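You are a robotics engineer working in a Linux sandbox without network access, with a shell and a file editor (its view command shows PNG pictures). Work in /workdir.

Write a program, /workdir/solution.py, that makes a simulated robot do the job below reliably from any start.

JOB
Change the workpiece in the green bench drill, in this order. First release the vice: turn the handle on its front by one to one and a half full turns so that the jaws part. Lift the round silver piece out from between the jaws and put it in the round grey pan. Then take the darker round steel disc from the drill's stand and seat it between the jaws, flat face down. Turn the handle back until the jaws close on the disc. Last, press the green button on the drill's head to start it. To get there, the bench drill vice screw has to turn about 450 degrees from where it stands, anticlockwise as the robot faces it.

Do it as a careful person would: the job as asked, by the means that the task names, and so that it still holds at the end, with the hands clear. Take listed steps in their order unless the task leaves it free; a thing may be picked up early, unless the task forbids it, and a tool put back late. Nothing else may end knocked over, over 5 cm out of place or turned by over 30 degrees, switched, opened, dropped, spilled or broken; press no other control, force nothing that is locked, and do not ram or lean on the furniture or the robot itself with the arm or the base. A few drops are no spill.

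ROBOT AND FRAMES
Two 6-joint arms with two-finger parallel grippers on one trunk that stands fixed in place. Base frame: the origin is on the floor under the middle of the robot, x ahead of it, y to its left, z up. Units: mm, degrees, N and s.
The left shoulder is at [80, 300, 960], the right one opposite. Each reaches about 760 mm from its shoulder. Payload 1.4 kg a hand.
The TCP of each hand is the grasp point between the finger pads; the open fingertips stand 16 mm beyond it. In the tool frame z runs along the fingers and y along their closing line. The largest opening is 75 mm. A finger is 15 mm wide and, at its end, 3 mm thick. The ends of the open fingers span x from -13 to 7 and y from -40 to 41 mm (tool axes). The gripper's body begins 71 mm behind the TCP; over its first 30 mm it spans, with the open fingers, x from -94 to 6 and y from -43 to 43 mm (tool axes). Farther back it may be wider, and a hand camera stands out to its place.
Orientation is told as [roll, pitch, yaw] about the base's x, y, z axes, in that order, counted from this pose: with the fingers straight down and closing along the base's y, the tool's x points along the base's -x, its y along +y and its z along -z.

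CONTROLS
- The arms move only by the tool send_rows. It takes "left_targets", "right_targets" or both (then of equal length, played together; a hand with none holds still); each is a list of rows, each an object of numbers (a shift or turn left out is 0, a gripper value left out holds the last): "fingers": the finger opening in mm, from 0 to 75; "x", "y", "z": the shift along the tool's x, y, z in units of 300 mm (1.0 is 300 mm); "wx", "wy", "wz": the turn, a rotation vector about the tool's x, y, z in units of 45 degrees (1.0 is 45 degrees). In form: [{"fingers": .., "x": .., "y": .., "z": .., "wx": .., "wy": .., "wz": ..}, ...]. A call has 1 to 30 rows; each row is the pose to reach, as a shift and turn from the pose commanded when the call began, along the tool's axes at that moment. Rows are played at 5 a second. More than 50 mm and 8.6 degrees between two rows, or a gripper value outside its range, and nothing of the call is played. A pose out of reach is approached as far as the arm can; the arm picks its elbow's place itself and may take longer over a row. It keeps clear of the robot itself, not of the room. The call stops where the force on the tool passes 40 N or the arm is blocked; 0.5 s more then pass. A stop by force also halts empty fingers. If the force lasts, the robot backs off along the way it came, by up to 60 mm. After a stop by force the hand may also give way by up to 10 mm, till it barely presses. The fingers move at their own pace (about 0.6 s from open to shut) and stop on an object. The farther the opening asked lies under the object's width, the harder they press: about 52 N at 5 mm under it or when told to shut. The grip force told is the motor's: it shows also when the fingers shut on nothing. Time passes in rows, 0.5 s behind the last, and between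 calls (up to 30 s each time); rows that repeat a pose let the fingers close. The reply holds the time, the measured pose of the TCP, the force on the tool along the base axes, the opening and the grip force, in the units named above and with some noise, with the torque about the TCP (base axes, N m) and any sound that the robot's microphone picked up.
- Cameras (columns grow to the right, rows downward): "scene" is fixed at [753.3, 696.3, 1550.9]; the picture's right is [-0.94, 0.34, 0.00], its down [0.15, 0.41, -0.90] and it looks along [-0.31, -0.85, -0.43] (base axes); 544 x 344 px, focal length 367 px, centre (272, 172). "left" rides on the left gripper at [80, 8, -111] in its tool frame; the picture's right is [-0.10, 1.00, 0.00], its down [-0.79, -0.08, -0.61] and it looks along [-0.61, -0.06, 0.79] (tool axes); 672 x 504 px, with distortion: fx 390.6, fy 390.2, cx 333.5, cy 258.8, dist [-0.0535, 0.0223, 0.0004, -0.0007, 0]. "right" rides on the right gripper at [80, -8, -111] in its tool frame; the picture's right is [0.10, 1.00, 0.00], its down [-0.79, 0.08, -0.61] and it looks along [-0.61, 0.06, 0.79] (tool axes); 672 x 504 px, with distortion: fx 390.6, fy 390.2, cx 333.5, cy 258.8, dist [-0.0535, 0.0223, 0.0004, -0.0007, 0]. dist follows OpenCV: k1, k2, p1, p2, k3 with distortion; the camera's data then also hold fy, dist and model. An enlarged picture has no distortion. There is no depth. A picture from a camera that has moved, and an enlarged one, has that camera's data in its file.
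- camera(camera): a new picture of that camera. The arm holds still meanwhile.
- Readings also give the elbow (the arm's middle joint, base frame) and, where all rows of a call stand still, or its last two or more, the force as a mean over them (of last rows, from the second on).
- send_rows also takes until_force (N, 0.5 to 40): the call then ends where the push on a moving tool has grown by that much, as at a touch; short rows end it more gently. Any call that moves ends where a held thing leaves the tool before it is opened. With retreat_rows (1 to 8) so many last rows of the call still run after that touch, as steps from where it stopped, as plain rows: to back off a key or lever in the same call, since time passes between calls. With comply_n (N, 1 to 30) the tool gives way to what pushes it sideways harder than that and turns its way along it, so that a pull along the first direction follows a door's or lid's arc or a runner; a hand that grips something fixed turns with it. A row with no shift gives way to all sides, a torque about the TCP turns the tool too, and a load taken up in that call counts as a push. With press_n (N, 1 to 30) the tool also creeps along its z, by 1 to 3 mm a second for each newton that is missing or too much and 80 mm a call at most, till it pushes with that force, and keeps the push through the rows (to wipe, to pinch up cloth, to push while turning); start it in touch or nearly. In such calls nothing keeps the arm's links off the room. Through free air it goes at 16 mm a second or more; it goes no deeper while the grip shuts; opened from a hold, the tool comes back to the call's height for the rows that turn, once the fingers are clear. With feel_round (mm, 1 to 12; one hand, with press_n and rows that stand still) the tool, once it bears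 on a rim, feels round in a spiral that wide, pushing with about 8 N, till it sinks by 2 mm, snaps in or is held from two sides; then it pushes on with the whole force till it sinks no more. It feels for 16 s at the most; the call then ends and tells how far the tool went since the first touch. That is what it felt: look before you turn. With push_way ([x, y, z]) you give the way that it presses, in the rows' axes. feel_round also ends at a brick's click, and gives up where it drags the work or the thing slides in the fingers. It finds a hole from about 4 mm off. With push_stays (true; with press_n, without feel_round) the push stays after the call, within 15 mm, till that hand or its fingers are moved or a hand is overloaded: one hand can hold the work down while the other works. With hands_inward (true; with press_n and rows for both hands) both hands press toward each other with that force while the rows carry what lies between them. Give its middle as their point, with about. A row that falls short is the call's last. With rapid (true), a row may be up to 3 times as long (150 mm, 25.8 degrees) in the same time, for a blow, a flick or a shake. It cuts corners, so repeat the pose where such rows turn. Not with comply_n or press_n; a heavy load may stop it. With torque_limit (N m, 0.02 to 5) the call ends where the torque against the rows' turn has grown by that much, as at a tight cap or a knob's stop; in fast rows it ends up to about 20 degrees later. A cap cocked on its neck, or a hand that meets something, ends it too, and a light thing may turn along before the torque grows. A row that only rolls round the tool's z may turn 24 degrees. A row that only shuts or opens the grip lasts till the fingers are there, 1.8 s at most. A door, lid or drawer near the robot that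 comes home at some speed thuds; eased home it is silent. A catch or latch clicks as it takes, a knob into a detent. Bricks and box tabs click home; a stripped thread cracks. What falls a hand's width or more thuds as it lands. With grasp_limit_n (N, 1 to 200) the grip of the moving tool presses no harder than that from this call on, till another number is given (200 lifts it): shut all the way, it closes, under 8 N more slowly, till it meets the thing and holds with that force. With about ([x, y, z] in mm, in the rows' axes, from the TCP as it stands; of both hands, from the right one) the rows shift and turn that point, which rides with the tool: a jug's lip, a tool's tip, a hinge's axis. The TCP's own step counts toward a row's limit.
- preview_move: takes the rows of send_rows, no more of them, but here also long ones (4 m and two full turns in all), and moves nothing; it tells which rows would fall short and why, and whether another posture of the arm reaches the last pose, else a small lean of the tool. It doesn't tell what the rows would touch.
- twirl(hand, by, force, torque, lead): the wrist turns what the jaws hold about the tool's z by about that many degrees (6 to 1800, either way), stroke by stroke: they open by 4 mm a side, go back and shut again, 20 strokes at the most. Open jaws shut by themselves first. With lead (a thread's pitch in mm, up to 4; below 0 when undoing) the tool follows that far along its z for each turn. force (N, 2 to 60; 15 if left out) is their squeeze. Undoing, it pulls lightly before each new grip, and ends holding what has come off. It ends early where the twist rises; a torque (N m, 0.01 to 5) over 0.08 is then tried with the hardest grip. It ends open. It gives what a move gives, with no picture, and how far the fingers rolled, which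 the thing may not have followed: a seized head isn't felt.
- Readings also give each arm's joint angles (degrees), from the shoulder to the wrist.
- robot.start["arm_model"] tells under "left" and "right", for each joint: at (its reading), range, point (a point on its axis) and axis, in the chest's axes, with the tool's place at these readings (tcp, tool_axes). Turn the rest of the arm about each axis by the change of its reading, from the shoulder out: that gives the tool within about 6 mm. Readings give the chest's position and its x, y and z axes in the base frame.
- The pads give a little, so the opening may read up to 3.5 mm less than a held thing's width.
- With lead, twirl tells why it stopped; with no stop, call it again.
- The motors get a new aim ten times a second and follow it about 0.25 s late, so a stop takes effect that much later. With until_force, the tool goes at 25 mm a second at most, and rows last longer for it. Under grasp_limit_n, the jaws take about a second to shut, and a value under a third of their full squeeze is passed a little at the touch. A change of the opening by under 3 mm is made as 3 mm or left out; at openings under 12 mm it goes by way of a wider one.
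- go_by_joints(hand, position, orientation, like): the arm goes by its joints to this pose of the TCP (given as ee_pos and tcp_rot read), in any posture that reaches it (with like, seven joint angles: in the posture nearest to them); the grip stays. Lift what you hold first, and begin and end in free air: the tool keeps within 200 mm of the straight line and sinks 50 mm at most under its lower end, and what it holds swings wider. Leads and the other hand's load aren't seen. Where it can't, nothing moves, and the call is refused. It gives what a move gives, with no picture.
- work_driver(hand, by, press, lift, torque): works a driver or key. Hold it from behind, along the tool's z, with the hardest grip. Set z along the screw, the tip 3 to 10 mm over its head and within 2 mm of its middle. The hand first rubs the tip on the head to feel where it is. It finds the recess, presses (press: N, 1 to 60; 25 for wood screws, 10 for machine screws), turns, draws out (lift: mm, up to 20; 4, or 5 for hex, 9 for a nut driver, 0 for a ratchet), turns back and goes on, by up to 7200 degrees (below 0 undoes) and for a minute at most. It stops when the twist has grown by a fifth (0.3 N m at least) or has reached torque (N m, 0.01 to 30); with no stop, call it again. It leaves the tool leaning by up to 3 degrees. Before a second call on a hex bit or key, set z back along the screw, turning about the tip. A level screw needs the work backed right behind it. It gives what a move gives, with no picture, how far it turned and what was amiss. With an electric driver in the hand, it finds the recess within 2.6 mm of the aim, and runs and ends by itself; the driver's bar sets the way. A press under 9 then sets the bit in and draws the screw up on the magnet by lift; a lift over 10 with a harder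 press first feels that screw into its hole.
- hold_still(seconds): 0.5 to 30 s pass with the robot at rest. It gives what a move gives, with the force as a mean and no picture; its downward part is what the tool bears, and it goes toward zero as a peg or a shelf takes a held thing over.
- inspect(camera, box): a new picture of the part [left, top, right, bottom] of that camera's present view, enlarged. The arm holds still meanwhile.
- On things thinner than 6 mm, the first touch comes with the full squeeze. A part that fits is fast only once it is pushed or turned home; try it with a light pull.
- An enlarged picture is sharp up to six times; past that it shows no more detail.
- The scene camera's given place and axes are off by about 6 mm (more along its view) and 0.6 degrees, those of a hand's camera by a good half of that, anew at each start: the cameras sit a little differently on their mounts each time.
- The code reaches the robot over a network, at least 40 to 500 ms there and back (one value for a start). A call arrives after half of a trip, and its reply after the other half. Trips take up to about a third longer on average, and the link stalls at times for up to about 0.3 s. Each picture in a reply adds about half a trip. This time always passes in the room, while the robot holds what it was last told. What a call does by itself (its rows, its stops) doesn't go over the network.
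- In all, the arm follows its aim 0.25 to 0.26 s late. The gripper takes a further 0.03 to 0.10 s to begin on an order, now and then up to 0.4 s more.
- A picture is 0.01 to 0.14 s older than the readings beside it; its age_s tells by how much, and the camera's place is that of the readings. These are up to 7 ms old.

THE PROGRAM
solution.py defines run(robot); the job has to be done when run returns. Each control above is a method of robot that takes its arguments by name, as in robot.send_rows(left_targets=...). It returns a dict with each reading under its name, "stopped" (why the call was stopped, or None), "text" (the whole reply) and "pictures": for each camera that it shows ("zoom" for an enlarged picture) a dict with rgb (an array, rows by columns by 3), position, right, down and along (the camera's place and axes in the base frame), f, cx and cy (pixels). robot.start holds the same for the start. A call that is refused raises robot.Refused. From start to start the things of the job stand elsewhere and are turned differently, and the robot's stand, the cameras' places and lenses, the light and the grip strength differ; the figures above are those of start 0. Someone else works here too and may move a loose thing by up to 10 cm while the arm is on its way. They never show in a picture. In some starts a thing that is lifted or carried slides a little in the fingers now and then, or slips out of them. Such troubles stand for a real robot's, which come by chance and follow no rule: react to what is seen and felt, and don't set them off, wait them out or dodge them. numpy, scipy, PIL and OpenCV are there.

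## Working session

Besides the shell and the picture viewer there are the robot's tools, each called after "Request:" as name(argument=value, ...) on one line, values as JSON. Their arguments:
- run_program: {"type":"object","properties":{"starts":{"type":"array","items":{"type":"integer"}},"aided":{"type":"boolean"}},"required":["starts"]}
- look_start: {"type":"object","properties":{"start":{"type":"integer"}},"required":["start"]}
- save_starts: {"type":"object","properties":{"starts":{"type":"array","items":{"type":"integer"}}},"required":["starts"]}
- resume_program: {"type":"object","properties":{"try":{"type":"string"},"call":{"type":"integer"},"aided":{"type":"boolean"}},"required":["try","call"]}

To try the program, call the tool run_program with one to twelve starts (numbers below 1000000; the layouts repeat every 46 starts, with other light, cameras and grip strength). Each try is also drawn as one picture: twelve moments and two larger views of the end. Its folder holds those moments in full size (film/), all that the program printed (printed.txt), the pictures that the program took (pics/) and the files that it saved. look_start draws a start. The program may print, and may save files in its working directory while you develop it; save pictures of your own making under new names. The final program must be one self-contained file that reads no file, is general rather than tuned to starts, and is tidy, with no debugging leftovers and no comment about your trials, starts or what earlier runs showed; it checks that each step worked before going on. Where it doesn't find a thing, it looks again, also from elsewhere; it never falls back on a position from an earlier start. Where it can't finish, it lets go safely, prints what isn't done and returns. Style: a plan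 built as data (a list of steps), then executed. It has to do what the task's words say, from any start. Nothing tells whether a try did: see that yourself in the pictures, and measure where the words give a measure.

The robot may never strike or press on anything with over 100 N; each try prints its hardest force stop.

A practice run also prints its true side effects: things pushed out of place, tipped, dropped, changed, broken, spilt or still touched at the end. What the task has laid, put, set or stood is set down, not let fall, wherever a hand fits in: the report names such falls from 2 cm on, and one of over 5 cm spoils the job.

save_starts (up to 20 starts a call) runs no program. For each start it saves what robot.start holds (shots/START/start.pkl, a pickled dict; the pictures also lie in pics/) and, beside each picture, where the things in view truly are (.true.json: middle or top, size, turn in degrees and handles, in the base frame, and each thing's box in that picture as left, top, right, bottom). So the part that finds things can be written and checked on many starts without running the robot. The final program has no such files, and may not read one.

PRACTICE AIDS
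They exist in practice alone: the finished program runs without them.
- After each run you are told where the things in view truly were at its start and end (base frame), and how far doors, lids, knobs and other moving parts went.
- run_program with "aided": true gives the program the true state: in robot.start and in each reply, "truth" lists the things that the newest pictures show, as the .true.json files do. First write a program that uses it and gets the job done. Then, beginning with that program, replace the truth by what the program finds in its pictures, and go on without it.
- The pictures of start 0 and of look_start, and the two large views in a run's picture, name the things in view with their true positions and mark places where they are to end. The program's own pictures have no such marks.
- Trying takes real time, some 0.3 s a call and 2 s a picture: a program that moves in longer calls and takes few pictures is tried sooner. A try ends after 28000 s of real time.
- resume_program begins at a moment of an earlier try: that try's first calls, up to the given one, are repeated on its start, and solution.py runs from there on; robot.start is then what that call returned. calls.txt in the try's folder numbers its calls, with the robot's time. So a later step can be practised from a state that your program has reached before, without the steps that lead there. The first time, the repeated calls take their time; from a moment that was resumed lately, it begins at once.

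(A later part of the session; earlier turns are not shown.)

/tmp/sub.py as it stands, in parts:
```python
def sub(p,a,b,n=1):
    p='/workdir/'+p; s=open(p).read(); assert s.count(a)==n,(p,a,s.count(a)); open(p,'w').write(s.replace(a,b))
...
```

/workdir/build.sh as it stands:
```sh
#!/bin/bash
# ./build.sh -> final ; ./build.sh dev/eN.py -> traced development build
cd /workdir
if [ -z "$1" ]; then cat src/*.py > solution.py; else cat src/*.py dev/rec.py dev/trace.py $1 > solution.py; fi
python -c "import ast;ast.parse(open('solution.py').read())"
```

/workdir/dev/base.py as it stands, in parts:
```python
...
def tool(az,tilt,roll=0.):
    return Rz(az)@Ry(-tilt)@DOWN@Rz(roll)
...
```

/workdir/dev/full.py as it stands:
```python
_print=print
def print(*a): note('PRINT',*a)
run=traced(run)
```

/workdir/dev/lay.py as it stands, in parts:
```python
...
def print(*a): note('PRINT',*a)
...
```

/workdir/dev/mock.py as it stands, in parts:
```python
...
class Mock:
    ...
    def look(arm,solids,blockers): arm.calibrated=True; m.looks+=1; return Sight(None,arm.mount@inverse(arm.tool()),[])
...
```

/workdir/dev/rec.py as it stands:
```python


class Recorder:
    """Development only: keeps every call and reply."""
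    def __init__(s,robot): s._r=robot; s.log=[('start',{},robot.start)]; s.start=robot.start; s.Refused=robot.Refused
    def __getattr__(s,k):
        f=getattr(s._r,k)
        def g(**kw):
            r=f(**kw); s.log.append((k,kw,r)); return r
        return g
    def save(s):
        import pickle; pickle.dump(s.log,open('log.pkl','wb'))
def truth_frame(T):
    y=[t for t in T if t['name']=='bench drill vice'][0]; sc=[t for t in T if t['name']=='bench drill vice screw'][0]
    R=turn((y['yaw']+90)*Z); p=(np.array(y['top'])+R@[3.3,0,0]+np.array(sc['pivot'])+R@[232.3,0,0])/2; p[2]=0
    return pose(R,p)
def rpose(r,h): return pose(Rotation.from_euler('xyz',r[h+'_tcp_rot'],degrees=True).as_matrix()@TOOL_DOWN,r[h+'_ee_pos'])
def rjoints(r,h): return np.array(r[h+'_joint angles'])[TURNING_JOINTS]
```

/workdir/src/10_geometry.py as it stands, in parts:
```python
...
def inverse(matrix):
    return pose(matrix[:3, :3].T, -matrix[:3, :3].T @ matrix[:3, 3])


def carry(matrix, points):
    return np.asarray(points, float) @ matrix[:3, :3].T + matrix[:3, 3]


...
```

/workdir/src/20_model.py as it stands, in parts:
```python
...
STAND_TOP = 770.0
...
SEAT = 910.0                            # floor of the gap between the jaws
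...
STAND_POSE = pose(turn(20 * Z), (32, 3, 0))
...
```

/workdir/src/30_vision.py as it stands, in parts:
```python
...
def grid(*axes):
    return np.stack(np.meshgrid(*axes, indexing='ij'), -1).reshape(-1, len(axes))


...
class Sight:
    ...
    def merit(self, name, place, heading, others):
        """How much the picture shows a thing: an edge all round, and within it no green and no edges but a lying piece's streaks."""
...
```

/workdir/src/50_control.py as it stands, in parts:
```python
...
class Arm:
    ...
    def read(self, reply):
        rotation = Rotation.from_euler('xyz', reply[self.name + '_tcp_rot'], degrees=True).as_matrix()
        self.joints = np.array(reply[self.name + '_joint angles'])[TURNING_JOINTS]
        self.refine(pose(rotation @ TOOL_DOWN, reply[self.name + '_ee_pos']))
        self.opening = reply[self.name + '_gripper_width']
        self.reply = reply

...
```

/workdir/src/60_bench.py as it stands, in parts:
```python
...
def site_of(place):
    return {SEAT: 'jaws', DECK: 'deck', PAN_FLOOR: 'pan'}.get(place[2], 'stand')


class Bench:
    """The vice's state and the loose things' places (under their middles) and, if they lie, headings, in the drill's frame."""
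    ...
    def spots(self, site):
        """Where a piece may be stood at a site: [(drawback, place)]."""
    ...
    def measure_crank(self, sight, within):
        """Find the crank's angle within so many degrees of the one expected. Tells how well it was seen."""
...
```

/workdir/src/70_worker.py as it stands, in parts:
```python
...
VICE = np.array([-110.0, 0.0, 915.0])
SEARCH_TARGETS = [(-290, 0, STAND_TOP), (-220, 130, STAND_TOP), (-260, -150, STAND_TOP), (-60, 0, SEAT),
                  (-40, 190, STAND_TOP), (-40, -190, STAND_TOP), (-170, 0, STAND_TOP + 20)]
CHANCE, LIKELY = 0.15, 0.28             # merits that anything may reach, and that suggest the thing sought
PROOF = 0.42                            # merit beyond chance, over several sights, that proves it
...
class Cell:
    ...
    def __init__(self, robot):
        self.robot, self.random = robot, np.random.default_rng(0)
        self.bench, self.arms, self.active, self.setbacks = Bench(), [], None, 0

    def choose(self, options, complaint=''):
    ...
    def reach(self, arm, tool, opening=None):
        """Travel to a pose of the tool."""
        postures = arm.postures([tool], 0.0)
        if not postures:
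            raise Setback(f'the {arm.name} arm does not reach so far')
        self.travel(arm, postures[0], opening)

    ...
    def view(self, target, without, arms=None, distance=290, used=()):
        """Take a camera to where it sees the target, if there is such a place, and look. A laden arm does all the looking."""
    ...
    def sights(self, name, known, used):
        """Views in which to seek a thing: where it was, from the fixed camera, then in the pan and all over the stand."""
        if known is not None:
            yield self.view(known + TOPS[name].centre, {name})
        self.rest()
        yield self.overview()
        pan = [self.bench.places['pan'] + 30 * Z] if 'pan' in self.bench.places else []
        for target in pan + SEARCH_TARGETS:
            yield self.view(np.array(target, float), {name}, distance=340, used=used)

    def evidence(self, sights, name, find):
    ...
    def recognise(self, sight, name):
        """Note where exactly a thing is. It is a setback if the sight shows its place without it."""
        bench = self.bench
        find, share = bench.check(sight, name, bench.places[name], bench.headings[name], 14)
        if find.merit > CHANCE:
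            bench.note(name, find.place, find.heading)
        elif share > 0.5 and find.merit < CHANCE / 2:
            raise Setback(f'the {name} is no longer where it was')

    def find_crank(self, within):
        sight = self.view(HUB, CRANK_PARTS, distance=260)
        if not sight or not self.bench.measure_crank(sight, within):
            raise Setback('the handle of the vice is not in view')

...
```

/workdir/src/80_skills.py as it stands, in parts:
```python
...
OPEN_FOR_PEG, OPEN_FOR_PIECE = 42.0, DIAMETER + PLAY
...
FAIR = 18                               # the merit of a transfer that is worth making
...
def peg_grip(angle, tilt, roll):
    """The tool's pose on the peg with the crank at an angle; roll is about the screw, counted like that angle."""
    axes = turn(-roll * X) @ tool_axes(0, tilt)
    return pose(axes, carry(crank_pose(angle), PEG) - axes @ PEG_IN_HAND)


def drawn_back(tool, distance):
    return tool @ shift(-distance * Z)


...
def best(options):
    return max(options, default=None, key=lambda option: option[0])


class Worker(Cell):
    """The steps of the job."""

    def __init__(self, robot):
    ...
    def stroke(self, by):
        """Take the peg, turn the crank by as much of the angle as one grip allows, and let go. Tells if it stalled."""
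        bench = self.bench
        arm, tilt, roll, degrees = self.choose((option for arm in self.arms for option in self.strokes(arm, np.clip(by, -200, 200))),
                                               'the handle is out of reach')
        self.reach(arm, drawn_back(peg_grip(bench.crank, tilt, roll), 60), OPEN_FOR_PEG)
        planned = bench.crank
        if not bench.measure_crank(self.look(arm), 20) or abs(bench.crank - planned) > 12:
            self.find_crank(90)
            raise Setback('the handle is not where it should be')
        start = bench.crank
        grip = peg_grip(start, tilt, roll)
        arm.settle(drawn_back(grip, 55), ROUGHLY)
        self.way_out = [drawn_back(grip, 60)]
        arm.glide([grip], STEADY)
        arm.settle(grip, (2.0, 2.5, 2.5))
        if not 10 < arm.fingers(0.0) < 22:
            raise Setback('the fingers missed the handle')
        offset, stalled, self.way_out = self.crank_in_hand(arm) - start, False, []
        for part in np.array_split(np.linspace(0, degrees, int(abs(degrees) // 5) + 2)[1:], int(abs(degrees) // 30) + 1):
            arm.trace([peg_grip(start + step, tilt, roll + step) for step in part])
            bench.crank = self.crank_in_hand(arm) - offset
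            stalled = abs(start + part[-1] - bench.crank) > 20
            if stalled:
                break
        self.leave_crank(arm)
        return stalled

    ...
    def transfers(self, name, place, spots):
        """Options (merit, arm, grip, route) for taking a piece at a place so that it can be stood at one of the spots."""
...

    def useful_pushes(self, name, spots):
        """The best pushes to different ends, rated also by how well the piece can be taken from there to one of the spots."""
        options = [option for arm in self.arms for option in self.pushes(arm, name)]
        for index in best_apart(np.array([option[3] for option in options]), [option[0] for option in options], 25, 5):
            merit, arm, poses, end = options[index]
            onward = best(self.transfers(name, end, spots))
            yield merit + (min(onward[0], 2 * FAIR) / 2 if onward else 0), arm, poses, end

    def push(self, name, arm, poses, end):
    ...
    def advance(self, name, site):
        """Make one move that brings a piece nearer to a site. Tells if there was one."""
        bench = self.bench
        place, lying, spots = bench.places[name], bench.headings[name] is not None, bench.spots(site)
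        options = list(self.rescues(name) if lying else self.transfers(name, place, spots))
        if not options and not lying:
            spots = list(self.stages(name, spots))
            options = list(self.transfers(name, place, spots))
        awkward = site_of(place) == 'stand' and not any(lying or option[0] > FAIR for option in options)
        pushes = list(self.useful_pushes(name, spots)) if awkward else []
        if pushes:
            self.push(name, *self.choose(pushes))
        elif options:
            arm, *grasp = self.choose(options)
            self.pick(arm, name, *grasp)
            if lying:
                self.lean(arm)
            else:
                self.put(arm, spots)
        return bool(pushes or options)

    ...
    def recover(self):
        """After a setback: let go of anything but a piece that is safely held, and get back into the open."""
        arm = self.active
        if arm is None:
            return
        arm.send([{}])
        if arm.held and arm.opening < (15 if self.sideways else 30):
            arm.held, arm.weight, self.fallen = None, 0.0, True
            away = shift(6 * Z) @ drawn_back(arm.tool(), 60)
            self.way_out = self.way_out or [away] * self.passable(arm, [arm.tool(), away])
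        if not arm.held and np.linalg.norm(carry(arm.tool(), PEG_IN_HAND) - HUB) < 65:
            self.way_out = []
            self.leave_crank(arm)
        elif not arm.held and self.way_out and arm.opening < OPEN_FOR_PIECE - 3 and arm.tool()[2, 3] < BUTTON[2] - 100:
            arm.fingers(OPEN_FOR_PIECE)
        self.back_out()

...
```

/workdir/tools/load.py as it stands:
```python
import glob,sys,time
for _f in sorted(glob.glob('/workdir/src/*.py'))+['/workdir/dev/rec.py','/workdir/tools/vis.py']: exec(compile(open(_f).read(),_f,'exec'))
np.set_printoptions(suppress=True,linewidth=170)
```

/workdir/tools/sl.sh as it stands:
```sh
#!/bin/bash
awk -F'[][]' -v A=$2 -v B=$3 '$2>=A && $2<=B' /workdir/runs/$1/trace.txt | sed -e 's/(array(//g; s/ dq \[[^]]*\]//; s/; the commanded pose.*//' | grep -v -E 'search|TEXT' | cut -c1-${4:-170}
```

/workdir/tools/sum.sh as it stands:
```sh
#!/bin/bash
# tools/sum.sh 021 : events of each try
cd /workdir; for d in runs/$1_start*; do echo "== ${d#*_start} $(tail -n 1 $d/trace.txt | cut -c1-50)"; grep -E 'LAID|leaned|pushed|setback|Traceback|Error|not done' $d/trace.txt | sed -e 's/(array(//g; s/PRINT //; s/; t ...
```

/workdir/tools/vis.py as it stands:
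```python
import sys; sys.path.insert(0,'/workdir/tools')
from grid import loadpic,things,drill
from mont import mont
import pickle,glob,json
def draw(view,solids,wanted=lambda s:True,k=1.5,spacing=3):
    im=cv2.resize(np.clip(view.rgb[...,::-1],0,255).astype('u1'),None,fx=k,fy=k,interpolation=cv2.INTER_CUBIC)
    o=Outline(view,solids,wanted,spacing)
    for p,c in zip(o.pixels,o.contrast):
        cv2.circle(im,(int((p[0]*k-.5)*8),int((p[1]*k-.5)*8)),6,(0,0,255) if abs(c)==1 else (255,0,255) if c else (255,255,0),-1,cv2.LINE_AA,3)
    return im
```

```bash
cd /workdir && cp -r src src_ctx6 && python - <<'E'
exec(open('tools/sub.py').read())
sub('src/70_worker.py','''SEARCH_TARGETS = [(-290, 0, STAND_TOP), (-220, 130, STAND_TOP), (-260, -150, STAND_TOP), (-60, 0, SEAT),
                  (-40, 190, STAND_TOP), (-40, -190, STAND_TOP), (-170, 0, STAND_TOP + 20)]
''','''SEARCH_TARGETS = [np.array([-60, 0, SEAT]), *carry(STAND_POSE, np.r_[grid((-330, -190), (-160, 0, 160), [STAND_TOP]),
                                                                    grid((-40, 110), (-190, 190), [STAND_TOP])])]
''')
sub('src/70_worker.py','''        self.bench, self.arms, self.active, self.setbacks = Bench(), [], None, 0
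''','''        self.bench, self.arms, self.active, self.setbacks, self.lost_at = Bench(), [], None, 0, VICE
''')
sub('src/70_worker.py','''        for target in pan + SEARCH_TARGETS:
            yield self.view(np.array(target, float), {name}, distance=340, used=used)
''','''        last = self.lost_at if known is None else known
        for target in pan + sorted(SEARCH_TARGETS, key=lambda target: np.linalg.norm((target - last)[:2])):
            yield self.view(target, {name}, distance=340, used=used)
''')
sub('src/70_worker.py','''        """Note where exactly a thing is. It is a setback if the sight shows its place without it."""''','''        """Note where exactly a thing is. It is a setback if the sight shows a standing thing's place without it."""''')
sub('src/70_worker.py','''        elif share > 0.5 and find.merit < CHANCE / 2:''','''        elif share > 0.5 and find.merit < CHANCE / 2 and find.heading is None:''')
sub('src/80_skills.py','''    def useful_pushes(self, name, spots):
        """The best pushes to different ends, rated also by how well the piece can be taken from there to one of the spots."""
''','''    def useful_pushes(self, name, spots, least):
        """The best pushes to different ends from which the piece can be taken to one of the spots with at least some merit."""
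''')
sub('src/80_skills.py','''            onward = best(self.transfers(name, end, spots))
            yield merit + (min(onward[0], 2 * FAIR) / 2 if onward else 0), arm, poses, end
''','''            onward = top_merit(self.transfers(name, end, spots))
            if onward >= least:
                yield merit + np.clip(onward, 0, 2 * FAIR) / 2, arm, poses, end
''')
sub('src/80_skills.py','''        awkward = site_of(place) == 'stand' and not any(lying or option[0] > FAIR for option in options)
        pushes = list(self.useful_pushes(name, spots)) if awkward else []
''','''        awkward = site_of(place) == 'stand' and not any(lying or option[0] > FAIR for option in options)
        pushes = list(self.useful_pushes(name, spots, top_merit(options) + 5 - 3 * self.setbacks)) if awkward else []
''')
sub('src/80_skills.py','''    return max(options, default=None, key=lambda option: option[0])
''','''    return max(options, default=None, key=lambda option: option[0])


def top_merit(options):
    return max((option[0] for option in options), default=-np.inf)
''')
sub('src/80_skills.py','''            arm.held, arm.weight, self.fallen = None, 0.0, True
''','''            arm.held, arm.weight, self.fallen, self.lost_at = None, 0.0, True, arm.tool()[:3, 3]
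''')
E
cat dev/fake.py; tools/sum.sh 021 | head -120
```

```text
# planning only: a robot that moves perfectly and a Worker that knows the truth
exec(open('/workdir/tools/load.py').read())
np.set_printoptions(precision=0)
class FakeRobot:
    class Refused(Exception): pass
    def __init__(s,n): s.start=pickle.load(open(f'/workdir/shots/{n}/start.pkl','rb'))
def true_place(s,name,D):
    t=[t for t in things(s) if t['name']==name and 'centre' in t][0]; p=carry(inverse(D),t['centre']); p[2]=t['foot_top_z'][0]; return p
def fake(n):
    r=FakeRobot(n); w=Worker(r); D=drill(n)
    w.arms=[Arm(r,h,w.random) for h in('left','right')]
    for a in w.arms: a.start_from(D); a.calibrated=True
    b=w.bench; b.crank=b.crank_at_start=19.4
    b.places={k:true_place(n,v,D) for k,v in{'silver piece':'aluminium billet','steel disc':'steel billet','pan':'drip pan'}.items()}
    return w
== 111 [388] real time 2725.7 cpu 572.7
[104] LAID silver piece 0.01 [-257.9, -180.8,  766. ]), 90)
[131] leaned [-226.3, -293.8,  770. ]), 0) [-339.5,   -6.2,  770. ]), 0)
[173] LAID steel disc 0.01 [-228.2, -271.1,  764. ]), 90)
[197] setback: the steel disc is nowhere to be seen
[230] setback: the steel disc is nowhere to be seen
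[260] setback: the steel disc is nowhere to be seen
[294] setback: the steel disc is nowhere to be seen
[325] setback: the steel disc is nowhere to be seen
[354] setback: the steel disc is nowhere to be seen
[387] setback: the steel disc is nowhere to be seen
[388] not done: seat the steel disc between the jaws; close the jaws on the disc; start the drill; draw the hands back
== 46 [403] real time 1927.53 cpu 195.03
[101] LAID silver piece 0.07 [-227.4, -267.6,  763. ]), 90)
[127] setback: the silver piece is nowhere to be seen
[156] leaned [ -55.4, -228.4,  770. ]), 0) [-323.1,  -27.9,  770. ]), 0)
[201] LAID steel disc 0.06 [-303. ,  -48.2,  766. ]), 90)
[228] leaned [-203.2, -120.5,  774. ]), 0) [ -99.9, -231.9,  770. ]), 0)
[259] setback: the right arm was stopped:  the held thing left the tool
[278] setback: the right arm was stopped:  the held thing left the tool
== 47 [283] real time 1544.71 cpu 209.61
[68] setback: the left arm was stopped:  the held thing left the tool
[121] LAID silver piece 0.06 [-223.4, -270.2,  768. ]), 90)
[162] leaned [-244.3, -225.1,  770. ]), 0) [-355.8,   89.5,  770. ]), 0)
[210] LAID steel disc 0.01 [-256.9,   22.4,  762. ]), 90)
[228] setback: the steel disc is no longer where it was
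[235] setback: the steel disc is no longer where it was
[242] setback: the steel disc is no longer where it was
[255] setback: the steel disc is no longer where it was
[262] setback: the steel disc is no longer where it was
[275] setback: the steel disc is no longer where it was
[282] setback: the steel disc is no longer where it was
[283] not done: seat the steel disc between the jaws; close the jaws on the disc; start the drill; draw the hands back
== 48 [460] real time 2026.71 cpu 217.27
[60] setback: the handle is not where it should be
[65] setback: the handle is not where it should be
[70] setback: the handle is not where it should be
[129] LAID silver piece 0.08 [-228.4, -276.5,  768. ]), 90)
[156] setback: the silver piece is nowhere to be seen
[183] leaned [ -98.5, -238.8,  770. ]), 0) [-316.8,   51. ,  770. ]), 0)
[229] LAID steel disc 0.05 [-144.2, -244.8,  768. ]), 90)
[254] leaned [-232.7, -141.9,  774. ]), 0) [ -45.2, -221.5,  770. ]), 0)
[293] setback: the right arm was stopped:  the held thing left the tool
[386] setback: the handle is not where it should be
[393] setback: the handle is not where it should be
[400] setback: the handle is not where it should be
== 51 [382] real time 1892.6 cpu 190.98
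[119] LAID silver piece 0.05 [-215.6, -270.8,  764. ]), 90)
[157] leaned [-232.4, -268.4,  770. ]), 180) [-236.8,   18.4,  770. ]), 0)
[194] pushed steel disc to [-298.4  -17.6  770. ] true [-294.3,  -16.4,  770. ]), 0)
[213] LAID steel disc 0.01 [-309.4,  -10.1,  767. ]), 90)
[237] leaned [-173.3, -103.2,  774. ]), 180) [-310.3,  -45.6,  770. ]), 0)
== 53 [310] real time 1732.94 cpu 272.21
[101] LAID silver piece 0.05 [-226.4, -267.3,  767. ]), 90)
[133] leaned [-238.7, -271.7,  770. ]), 0) [-205.4,  142.7,  770. ]), 0)
[168] pushed steel disc to [-217.8  107.   770. ] true [-213.3,  108.9,  770. ]), 0)
[178] pushed steel disc to [-232.3   76.4  770. ] true [-229.3,   79.7,  770. ]), 0)
[191] pushed steel disc to [-210.  114.  770.] true [-211.9,  105.1,  770. ]), 0)
[202] pushed steel disc to [-231.8   70.5  770. ] true [-230.,   73.,  770.]), 0)
[210] pushed steel disc to [-279.9   26.2  770. ] true [-273.7,   26.3,  770. ]), 0)
[221] pushed steel disc to [-333.8   -7.5  770. ] true [-332.5,   -7.9,  770. ]), 0)
[242] LAID steel disc 0.01 [-116.1, -184.5,  769. ]), 90)
[263] setback: the steel disc is no longer where it was
[272] setback: the steel disc is no longer where it was
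[277] setback: the steel disc is no longer where it was
[286] setback: the steel disc is no longer where it was
[295] setback: the steel disc is no longer where it was
[300] setback: the steel disc is no longer where it was
[309] setback: the steel disc is no longer where it was
[310] not done: seat the steel disc between the jaws; close the jaws on the disc; start the drill; draw the hands back
== 54 [362] real time 1599.23 cpu 142.86
[103] LAID silver piece 0.05 [-244. , -226.9,  762. ]), 90)
[134] leaned [-245.8, -278. ,  770. ]), 0) [-213.9,   45.9,  770. ]), 0)
[172] pushed steel disc to [-164.7   97.5  770. ] true [-166.3,   88.8,  770. ]), 0)
[193] LAID steel disc 0.12 [-212.5,   93.8,  762. ]), 90)
[222] leaned [-222. , -101.5,  774. ]), 0) [-341.8,   43.8,  770. ]), 0)
== 59 [350] real time 1645.87 cpu 137.92
[109] LAID silver piece 0.08 [-196.3, -212.7,  764. ]), 90)
[135] leaned [-236.8, -271. ,  770. ]), 180) [-292. ,   94.1,  770. ]), 0)
[180] LAID steel disc 0.08 [-338.6,   40.9,  770. ]), 90)
[212] leaned [-262.4,  -86.7,  774. ]), 180) [-343.5,   45.6,  770. ]), 0)
== 67 [360] real time 1743.54 cpu 171.22
[103] LAID silver piece 0.08 [-221.6, -271.9,  765. ]), 90)
[129] setback: the right arm was stopped:  the held thing left the tool
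[187] LAID steel disc 0.09 [-342. ,   47.2,  764. ]), 90)
[215] leaned [-263.9, -135.1,  774. ]), 0) [-134.9, -235. ,  770. ]), 0)
== 74 [368] real time 1690.74 cpu 169.84
[72] setback: the right arm was stopped:  the held thing left the tool
[99] LAID silver piece 0.05 [-342. ,   47.2,  764. ]), 90)
[124] leaned [-340.8,   49.7,  770. ]), 0) [-219.1,   66.4,  770. ]), 0)
[160] pushed steel disc to [-201.4  101.9  770. ] true [-199.,   96.,  770.]), 0)
[185] LAID steel disc 0.01 [-170.4,  102.2,  763. ]), 90)
[225] leaned [-289.4,  -94.4,  774. ]), 0) [-338.1,   45.4,  770. ]), 0)
== 76 [404] real time 1765.64 cpu 153.51
[117] LAID silver piece 0.0 [-339.9,   41.5,  765. ]), 90)
[147] leaned [-343.1,   44.6,  770. ]), 0) [-174.2,   77.4,  770. ]), 0)
[201] LAID steel disc 0.09 [-337.8,   44.4,  766. ]), 90)
[231] leaned [-278.9,  -93.8,  774. ]), 0) [-342.6,   45.9,  770. ]), 0)
== 79 [350] real time 1782.79 cpu 154.33
[104] LAID silver piece 0.05 [-338.3,   46.5,  762. ]), 90)
[136] leaned [-241.8, -274.3,  770. ]), 0) [-206.9,   18.4,  770. ]), 0)
[171] pushed steel disc to [-173.9   79.5  770. ] true [-172.6,   75.2,  770. ]), 0)
[190] LAID steel disc 0.09 [-342.3,   45.1,  763. ]), 90)
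[214] leaned [-223.5, -128.4,  774. ]), 0) [-225.2, -276.5,  770. ]), 0)
```

```bash
cd /workdir && tools/sl.sh 021_start48 50 80 | grep -v follow; echo; tools/sl.sh 021_start48 378 408 | grep -v follow; grep -l 'handle is not' runs/0{19,20,21}_*/trace.txt
```

```text
[54] fingers 42.0 -> 41.9 tool [-265.9   29.6  918.7] F [ 3.8 -0.7 -3.7]
[56] look#8 left sup 0.34 463 nudge [ 0.6 -0.9  0.4  0.2 -0.3  0.2] tool [-317.1   64.3  927.2]
[56] crank 428.72 true 427.7 (0.25, 68, array([-0.3,  0.1,  0. ,  0.1]))
[56] choose left 70.0 0.0 41.6
[58] look#9 left sup 0.35 418 nudge [-1.7  0.1  0.3 -0.4  0.1 -0.4] tool [-320.    37.2  931.6]
[58] crank 428.72 true 427.7 None
[58] choose left [ 45.1  13.5  83.9  50.4 102.1  20.2]
[60] look#10 left sup 0.35 335 nudge [ 1.  -0.4  2.6  0.   0.3 -0.1] tool [-319.    -8.8 1012.2]
[60] crank 427.96 true 427.7 (0.5, 66, array([-0.8,  0.2, -0.5,  0. ]))
[60] PRINT setback: the handle is not where it should be
[61] choose left 70.0 0.0 42.3
[63] look#11 left sup 0.36 404 nudge [ 0.1  0.1 -0.5 -0.1  0.   0.1] tool [-318.9   34.2  939.7]
[63] crank 427.96 true 427.7 None
[63] choose left [ 44.8  13.8  83.9  50.1 102.1  20.1]
[65] look#12 left sup 0.35 340 nudge [-1.6 -0.1  0.7  0.1 -0.3 -0. ] tool [-316.9   -2.8 1009.1]
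[65] crank 428.05 true 427.7 (0.48, 68, array([ 0.1, -0. , -0.5, -0. ]))
[65] PRINT setback: the handle is not where it should be
[66] choose left 70.0 0.0 42.2
[68] look#13 left sup 0.36 401 nudge [ 1.3 -0.3 -0.5 -0.   0.3  0.1] tool [-317.9   31.9  936.4]
[68] crank 428.05 true 427.7 None
[68] choose left [ 50.   23.1  70.7  61.1 112.4  44. ]
[70] look#14 left sup 0.33 309 nudge [-0.2  0.5 -1.2  0.2 -0.2  0. ] tool [-308.   -32.9 1010.1]
[70] crank 427.86 true 427.7 (0.43, 69, array([-0.2, -0.2,  0. , -0.2]))
[70] PRINT setback: the handle is not where it should be
[71] choose left 55.0 0.0 42.4
[73] look#15 left sup 0.34 436 nudge [ 0.7  0.8 -0.   0.   0.2 -0. ] tool [-314.    33.5  955.1]
[73] crank 427.64 true 427.7 (0.36, 72, array([-0.2,  0.5,  0.1,  0.4]))
[74] settle [-1.6  0.2 -2.4]
[75] settle [-0.4 -2.1  0.4]
[76] fingers 0.0 -> 18.3 tool [-263.6   33.9  919.1] F [-4.5  1.1  0.9]
[80] fingers 42.0 -> 42.2 tool [-264.5   34.3  893.5] F [ 2.8 -1.2 -1.4]

[378] fingers 42.0 -> 42.2 tool [-262.8   21.5  930.7] F [-0.2  1.  -1.5]
[380] look#78 left sup 0.34 434 nudge [-0.9 -1.2 -0.4  0.  -0.2  0. ] tool [-309.8  -14.2  935.9]
[380] crank 43.6 true 43.5 (0.33, 58, array([-2.3,  0. ,  0.2,  0.1]))
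[380] choose left int64 int64 -142.9
[383] look#79 left sup 0.37 486 nudge [ 1.8 -0.8  0.8  0.2 -0.3  0.5] tool [-313.8   60.   937.7]
[383] crank 43.6 true 43.5 None
[383] choose right [41.1 20.5 74.7 62.5 98.5 21.5]
[386] look#80 right sup 0.41 567 nudge [-5.1 -2.3  3.   0.2 -0.   0.2] tool [-307.2  -34.8 1025.2]
[386] crank 44.47 true 43.5 (0.42, 73, array([-14.1,   0.4,   0.3,   0.3]))
[386] PRINT setback: the handle is not where it should be
[387] choose left int64 int64 -133.3
[390] look#81 left sup 0.37 477 nudge [ 0.1 -0.3 -0.1  0.1 -0.   0. ] tool [-314.    58.7  938.5]
[390] crank 44.47 true 43.5 None
[390] choose right [40.2 20.6 75.4 61.8 97.9 21. ]
[393] look#82 right sup 0.4 553 nudge [-0.6 -0.1  0.5 -0.1  0.   0.1] tool [-304.8  -39.7 1017. ]
[393] crank 43.24 true 43.5 (0.44, 71, array([-1.2, -0. ,  0.5,  0.1]))
[393] PRINT setback: the handle is not where it should be
[394] choose left int64 int64 -142.9
[397] look#83 left sup 0.37 483 nudge [-0.3  0.1  0.3 -0.  -0.1  0. ] tool [-312.8   60.   938.3]
[397] crank 43.24 true 43.5 None
[397] choose right [40.1 20.5 75.6 61.5 97.8 20.9]
[400] look#84 right sup 0.41 561 nudge [-0.3 -0.4  0.2  0.  -0.   0.1] tool [-305.   -41.5 1015.7]
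[400] crank 43.43 true 43.5 (0.42, 70, array([ 0.2, -0.1,  0.4,  0.3]))
[400] PRINT setback: the handle is not where it should be
[401] choose left int64 int64 -123.8
[404] look#85 left sup 0.35 391 nudge [-1.  -0.9  0.3 -0.1 -0.1  0. ] tool [-313.6   55.6  950.2]
[404] crank 42.73 true 43.5 (0.26, 69, array([-0.7, -0.1, -1. ,  0.4]))
[405] settle [-1.2  1.8  2.3]
[406] settle [-1.3 -0.6 -2. ]
[407] fingers 0.0 -> 18.3 tool [-263.5   23.2  931.4] F [-3.3  1.8 -0. ]
runs/019_start2/trace.txt
runs/021_start48/trace.txt
```

```bash
cd /workdir && export OMP_NUM_THREADS=1 && (timeout 550 python dev/mock.py 7 5 8 33 2>&1 | grep -v '^[-+]*$' > /tmp/m1.txt & timeout 550 python dev/mock.py 28 9 11 20 23 42 2>&1 | grep -v '^[-+]*$' > /tmp/m2.txt; wait; cat /tmp/m1.txt /tmp/m2.txt)
```

```text
7 {'silver': 'pan', 'steel ': 'jaws'} most 461 gap 40.1 started True calls 194 looks 43 worst (3.2, 81) cpu 25 ['+', '+', '--+', '+']
5 {'silver': 'pan', 'steel ': 'jaws'} most 431 gap 40.1 started True calls 202 looks 48 worst (13.1, 114) cpu 60 ['+', '+', '+', '+']
8 {'silver': 'pan', 'steel ': 'jaws'} most 448 gap 40.0 started True calls 214 looks 46 worst (12.1, 93) cpu 39 ['+', '--', '+', '+']
33 {'silver': 'pan', 'steel ': 'jaws'} most 456 gap 40.0 started True calls 197 looks 46 worst (3.9, 86) cpu 36 ['+', '+', '+', '+']
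28 {'silver': 'pan', 'steel ': 'jaws'} most 462 gap 40.0 started True calls 205 looks 46 worst (5.3, 88) cpu 38 ['+', '+', '+', '+']
9 {'silver': 'pan', 'steel ': 'jaws'} most 455 gap 40.0 started True calls 196 looks 43 worst (10.9, 88) cpu 34 ['+', '+', '+', '+']
11 {'silver': 'pan', 'steel ': 'jaws'} most 448 gap 40.0 started True calls 209 looks 45 worst (11.1, 94) cpu 40 ['+', '+', '+', '+']
20 {'silver': 'pan', 'steel ': 'jaws'} most 451 gap 40.0 started True calls 210 looks 43 worst (12.0, 101) cpu 27 ['+', '+', '--+', '+']
23 {'silver': 'pan', 'steel ': 'jaws'} most 461 gap 40.0 started True calls 197 looks 43 worst (6.6, 89) cpu 27 ['+', '+', '--+', '+']
42 {'silver': 'pan', 'steel ': 'jaws'} most 453 gap 40.2 started True calls 199 looks 47 worst (13.4, 82) cpu 31 ['+', '+', '+', '+']
```

```bash
cd /workdir && python - <<'E'
exec(open('tools/sub.py').read())
sub('src/80_skills.py','''        self.reach(arm, drawn_back(peg_grip(bench.crank, tilt, roll), 60), OPEN_FOR_PEG)
        planned = bench.crank
        if not bench.measure_crank(self.look(arm), 20) or abs(bench.crank - planned) > 12:
            self.find_crank(90)
''','''        planned, waiting = bench.crank, drawn_back(peg_grip(bench.crank, tilt, roll), 60)
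        self.reach(arm, waiting, OPEN_FOR_PEG)
        if not bench.measure_crank(self.look(arm), 20):
            self.find_crank(90)
            self.reach(arm, waiting, OPEN_FOR_PEG)
            self.look(arm)
        if abs(bench.crank - planned) > 12:
            self.find_crank(90)
''')
E
export OMP_NUM_THREADS=1 && (timeout 550 python dev/mock.py disc 7 5 8 33 2 13 2>&1 | grep -v '^[-+]*$' > /tmp/m1.txt & timeout 550 python dev/mock.py pan 28 9 4 19 slip 0 1 2 17 2>&1 | grep -v '^[-+]*$' > /tmp/m2.txt; wait; cat /tmp/m1.txt /tmp/m2.txt); ./build.sh dev/full.py
```

```text
7 {'silver': 'pan', 'steel ': 'stand'} most 461 gap 48.1 started False calls 132 looks 39 worst (0.5, 107) cpu 56 ['   moved steel disc [-205.  143.  770.] to [-195.   99.  770.]', '+', '+', '--+', 'setback: the steel disc is out of reach', 'setback: the steel disc is out of reach', 'setback: the steel disc is out of reach', 'setback: the steel disc is out of reach', 'setback: the steel disc is out of reach', 'setback: the steel disc is out of reach', 'setback: the steel disc is out of reach', 'not done: seat the steel disc between the jaws; close the jaws on the disc; start the drill; draw the hands back']
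5 {'silver': 'pan', 'steel ': 'jaws'} most 431 gap 40.1 started True calls 186 looks 46 worst (13.1, 104) cpu 40 ['   moved steel disc [-237.   18.  770.] to [-296.  -19.  770.]', '+', '+', '+', '+']
8 {'steel ': 'stand', 'silver': 'pan'} most 448 gap 48.0 started False calls 104 looks 28 worst (13.1, 86) cpu 51 ['   moved steel disc [-214.   46.  770.] to [-212.   -5.  770.]', '+', '--', 'setback: the steel disc is out of reach', 'setback: the steel disc is out of reach', 'setback: the steel disc is out of reach', 'setback: the steel disc is out of reach', 'setback: the steel disc is out of reach', 'setback: the steel disc is out of reach', 'setback: the steel disc is out of reach', 'not done: seat the steel disc between the jaws; close the jaws on the disc; start the drill; draw the hands back']
33 {'steel ': 'stand', 'silver': 'pan'} most 456 gap 48.1 started False calls 94 looks 28 worst (12.3, 77) cpu 51 ['   moved steel disc [-207.   18.  770.] to [-121.  -32.  770.]', '+', '+', 'setback: the steel disc is out of reach', 'setback: the steel disc is out of reach', 'setback: the steel disc is out of reach', 'setback: the steel disc is out of reach', 'setback: the steel disc is out of reach', 'setback: the steel disc is out of reach', 'setback: the steel disc is out of reach', 'not done: seat the steel disc between the jaws; close the jaws on the disc; start the drill; draw the hands back']
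2 {'silver': 'pan', 'steel ': 'jaws'} most 462 gap 40.1 started True calls 209 looks 48 worst (13.9, 125) cpu 39 ['   moved steel disc [-317.   51.  770.] to [-259.  101.  770.]', '+', '+', '+', '+']
13 {'silver': 'pan', 'steel ': 'jaws'} most 467 gap 40.0 started True calls 193 looks 44 worst (6.3, 79) cpu 39 ['   moved steel disc [-292.   94.  770.] to [-241.  121.  770.]', '+', '+', '+', '+']
28 {'silver': 'pan', 'steel ': 'jaws'} most 462 gap 40.0 started True calls 205 looks 49 worst (10.5, 102) cpu 41 ['+', '   moved pan [-294.  -92.  770.] to [-286. -177.  770.]', '+', 'setback: the pan is no longer where it was', '+', '+', '+']
9 {'silver': 'pan', 'steel ': 'jaws'} most 455 gap 40.0 started True calls 205 looks 46 worst (10.9, 93) cpu 35 ['+', '   moved pan [-266. -106.  770.] to [-215. -113.  770.]', '+', 'setback: the pan is no longer where it was', '+', '+', '+']
4 {'silver': 'pan', 'steel ': 'jaws'} most 461 gap 40.0 started True calls 220 looks 50 worst (6.0, 91) cpu 34 ['+', '   moved pan [-224.  -70.  770.] to [-257.  -34.  770.]', '+', 'setback: the pan is no longer where it was', '+', '+', '+']
19 {'silver': 'pan', 'steel ': 'jaws'} most 460 gap 40.1 started True calls 200 looks 44 worst (-3.6, 83) cpu 22 ['+', '   moved pan [-195.  -63.  770.] to [-218. -139.  770.]', '+', '+', '+']
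0 {'silver': 'pan', 'steel ': 'jaws'} most 459 gap 40.0 started True calls 202 looks 43 worst (14.9, 80) cpu 36 ['+', '+', '+', '+']
1 {'silver': 'pan', 'steel ': 'jaws'} most 448 gap 40.0 started True calls 196 looks 45 worst (6.5, 85) cpu 31 ['-+', '+', '+', '+']
2 {'silver': 'pan', 'steel ': 'jaws'} most 462 gap 40.1 started True calls 207 looks 47 worst (13.9, 122) cpu 43 ['+', '+', '+', '+']
17 {'silver': 'pan', 'steel ': 'jaws'} most 462 gap 40.2 started True calls 215 looks 51 worst (2.2, 91) cpu 25 ['+', '+', '--+', '+']
```

```bash
cd /workdir && cat > tools/mover.py <<'E'
import pickle,sys,glob,numpy as np
exec(open('/workdir/tools/load.py').read())
np.set_printoptions(precision=0,suppress=True)
for d in sorted(glob.glob(sys.argv[1])):
    try: L=pickle.load(open(d+'/log.pkl','rb'))
    except Exception as e: continue
    last={}; D=None
    for n,(k,kw,r) in enumerate(L):
        T=r.get('truth') or []
        if D is None:
            try: D=truth_frame(T)
            except Exception: pass
        for t in T:
            if 'centre' in t and t['name'] in('steel billet','drip pan','aluminium billet') and D is not None:
                p=carry(inverse(D),t['centre']); hands=min(np.linalg.norm(np.array(r[h+'_ee_pos'])-t['centre']) for h in('left','right'))
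                if t['name'] in last and np.linalg.norm(p-last[t['name']][0])>12 and hands>60 and last[t['name']][1]>60: print(d,n,t['name'],last[t['name']][0],p,round(hands),'since',last[t['name']][2])
                last[t['name']]=(p,hands,n)
E
python tools/mover.py 'runs/0[12]*'
```

```text
Traceback (most recent call last):
  File "/workdir/tools/mover.py", line 15, in <module>
    p=carry(inverse(D),t['centre']); hands=min(np.linalg.norm(np.array(r[h+'_ee_pos'])-t['centre']) for h in('left','right'))
                                           ~~~^^^^^^^^^^^^^^^^^^^^^^^^^^^^^^^^^^^^^^^^^^^^^^^^^^^^^^^^^^^^^^^^^^^^^^^^^^^^^^^
  File "/workdir/tools/mover.py", line 15, in <genexpr>
    p=carry(inverse(D),t['centre']); hands=min(np.linalg.norm(np.array(r[h+'_ee_pos'])-t['centre']) for h in('left','right'))
                                                                       ~^^^^^^^^^^^^^
KeyError: 'left_ee_pos'
```

```bash
cd /workdir && sed -i "s/        T=r.get('truth') or \[\]/        T=r.get('truth') or []; rr=r if 'left_ee_pos' in r else (rr if n else {'left_ee_pos':[0,0,0],'right_ee_pos':[0,0,0]}); r=rr/" tools/mover.py && python tools/mover.py 'runs/0[12]*' | cut -c1-120
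```

```text
runs/016_start0 120 steel billet [-323.  -28.  780.] [-273.  -29.  780.] 112 since 119
runs/016_start0 122 steel billet [-264.  -30.  780.] [-228.  -30.  780.] 149 since 121
runs/017_start19 102 aluminium billet [-261.  342.  261.] [-621.  572.   27.] 1248 since 101
runs/017_start19 103 aluminium billet [-621.  572.   27.] [-902. 1259.   20.] 1446 since 102
runs/019_start10 100 aluminium billet [-243.  -51.  794.] [-231.  -41.  794.] 192 since 99
runs/019_start16 102 aluminium billet [-183.   83.  793.] [-132.   86.  790.] 293 since 101
runs/019_start2 229 steel billet [-103.  165.  790.] [-80. 204. 780.] 316 since 228
runs/019_start22 105 aluminium billet [ -64. -198.  790.] [ 556. -293.   61.] 1153 since 104
runs/019_start22 106 aluminium billet [ 556. -293.   61.] [ 843. -511.   22.] 1423 since 105
runs/019_start22 107 aluminium billet [ 843. -511.   22.] [ 1627. -1609.    20.] 2425 since 106
runs/019_start22 108 aluminium billet [ 1627. -1609.    20.] [ 1647. -1636.    20.] 2454 since 107
runs/019_start22 109 aluminium billet [ 1647. -1636.    20.] [ 2020. -2394.    20.] 3341 since 108
runs/019_start31 107 drip pan [-247. -122.  790.] [-258. -116.  790.] 255 since 106
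runs/019_start31 108 aluminium billet [-187. -180.  795.] [-196. -159.  784.] 259 since 107
runs/019_start31 108 drip pan [-258. -116.  790.] [-264. -104.  790.] 254 since 107
runs/019_start39 101 aluminium billet [-163.  -30.  948.] [-181. -123.  794.] 259 since 100
runs/019_start39 116 drip pan [-184.  -83.  790.] [-188.  -59.  790.] 75 since 115
runs/019_start4 105 aluminium billet [-257. -253.  790.] [ 382. -528.   90.] 1118 since 104
runs/019_start4 106 aluminium billet [ 382. -528.   90.] [ 607. -619.   34.] 1326 since 105
runs/019_start4 107 aluminium billet [ 607. -619.   34.] [ 644. -734.   14.] 1282 since 106
runs/019_start6 98 drip pan [-207.  -72.  790.] [-278.  -56.  790.] 257 since 97
runs/019_start6 132 steel billet [-336.  179.  303.] [-312.  725.   10.] 1074 since 131
runs/020_start58 88 aluminium billet [110. 259. 803.] [278. 217. 790.] 398 since 87
runs/020_start58 89 aluminium billet [278. 217. 790.] [1054. -358.   20.] 1676 since 88
```

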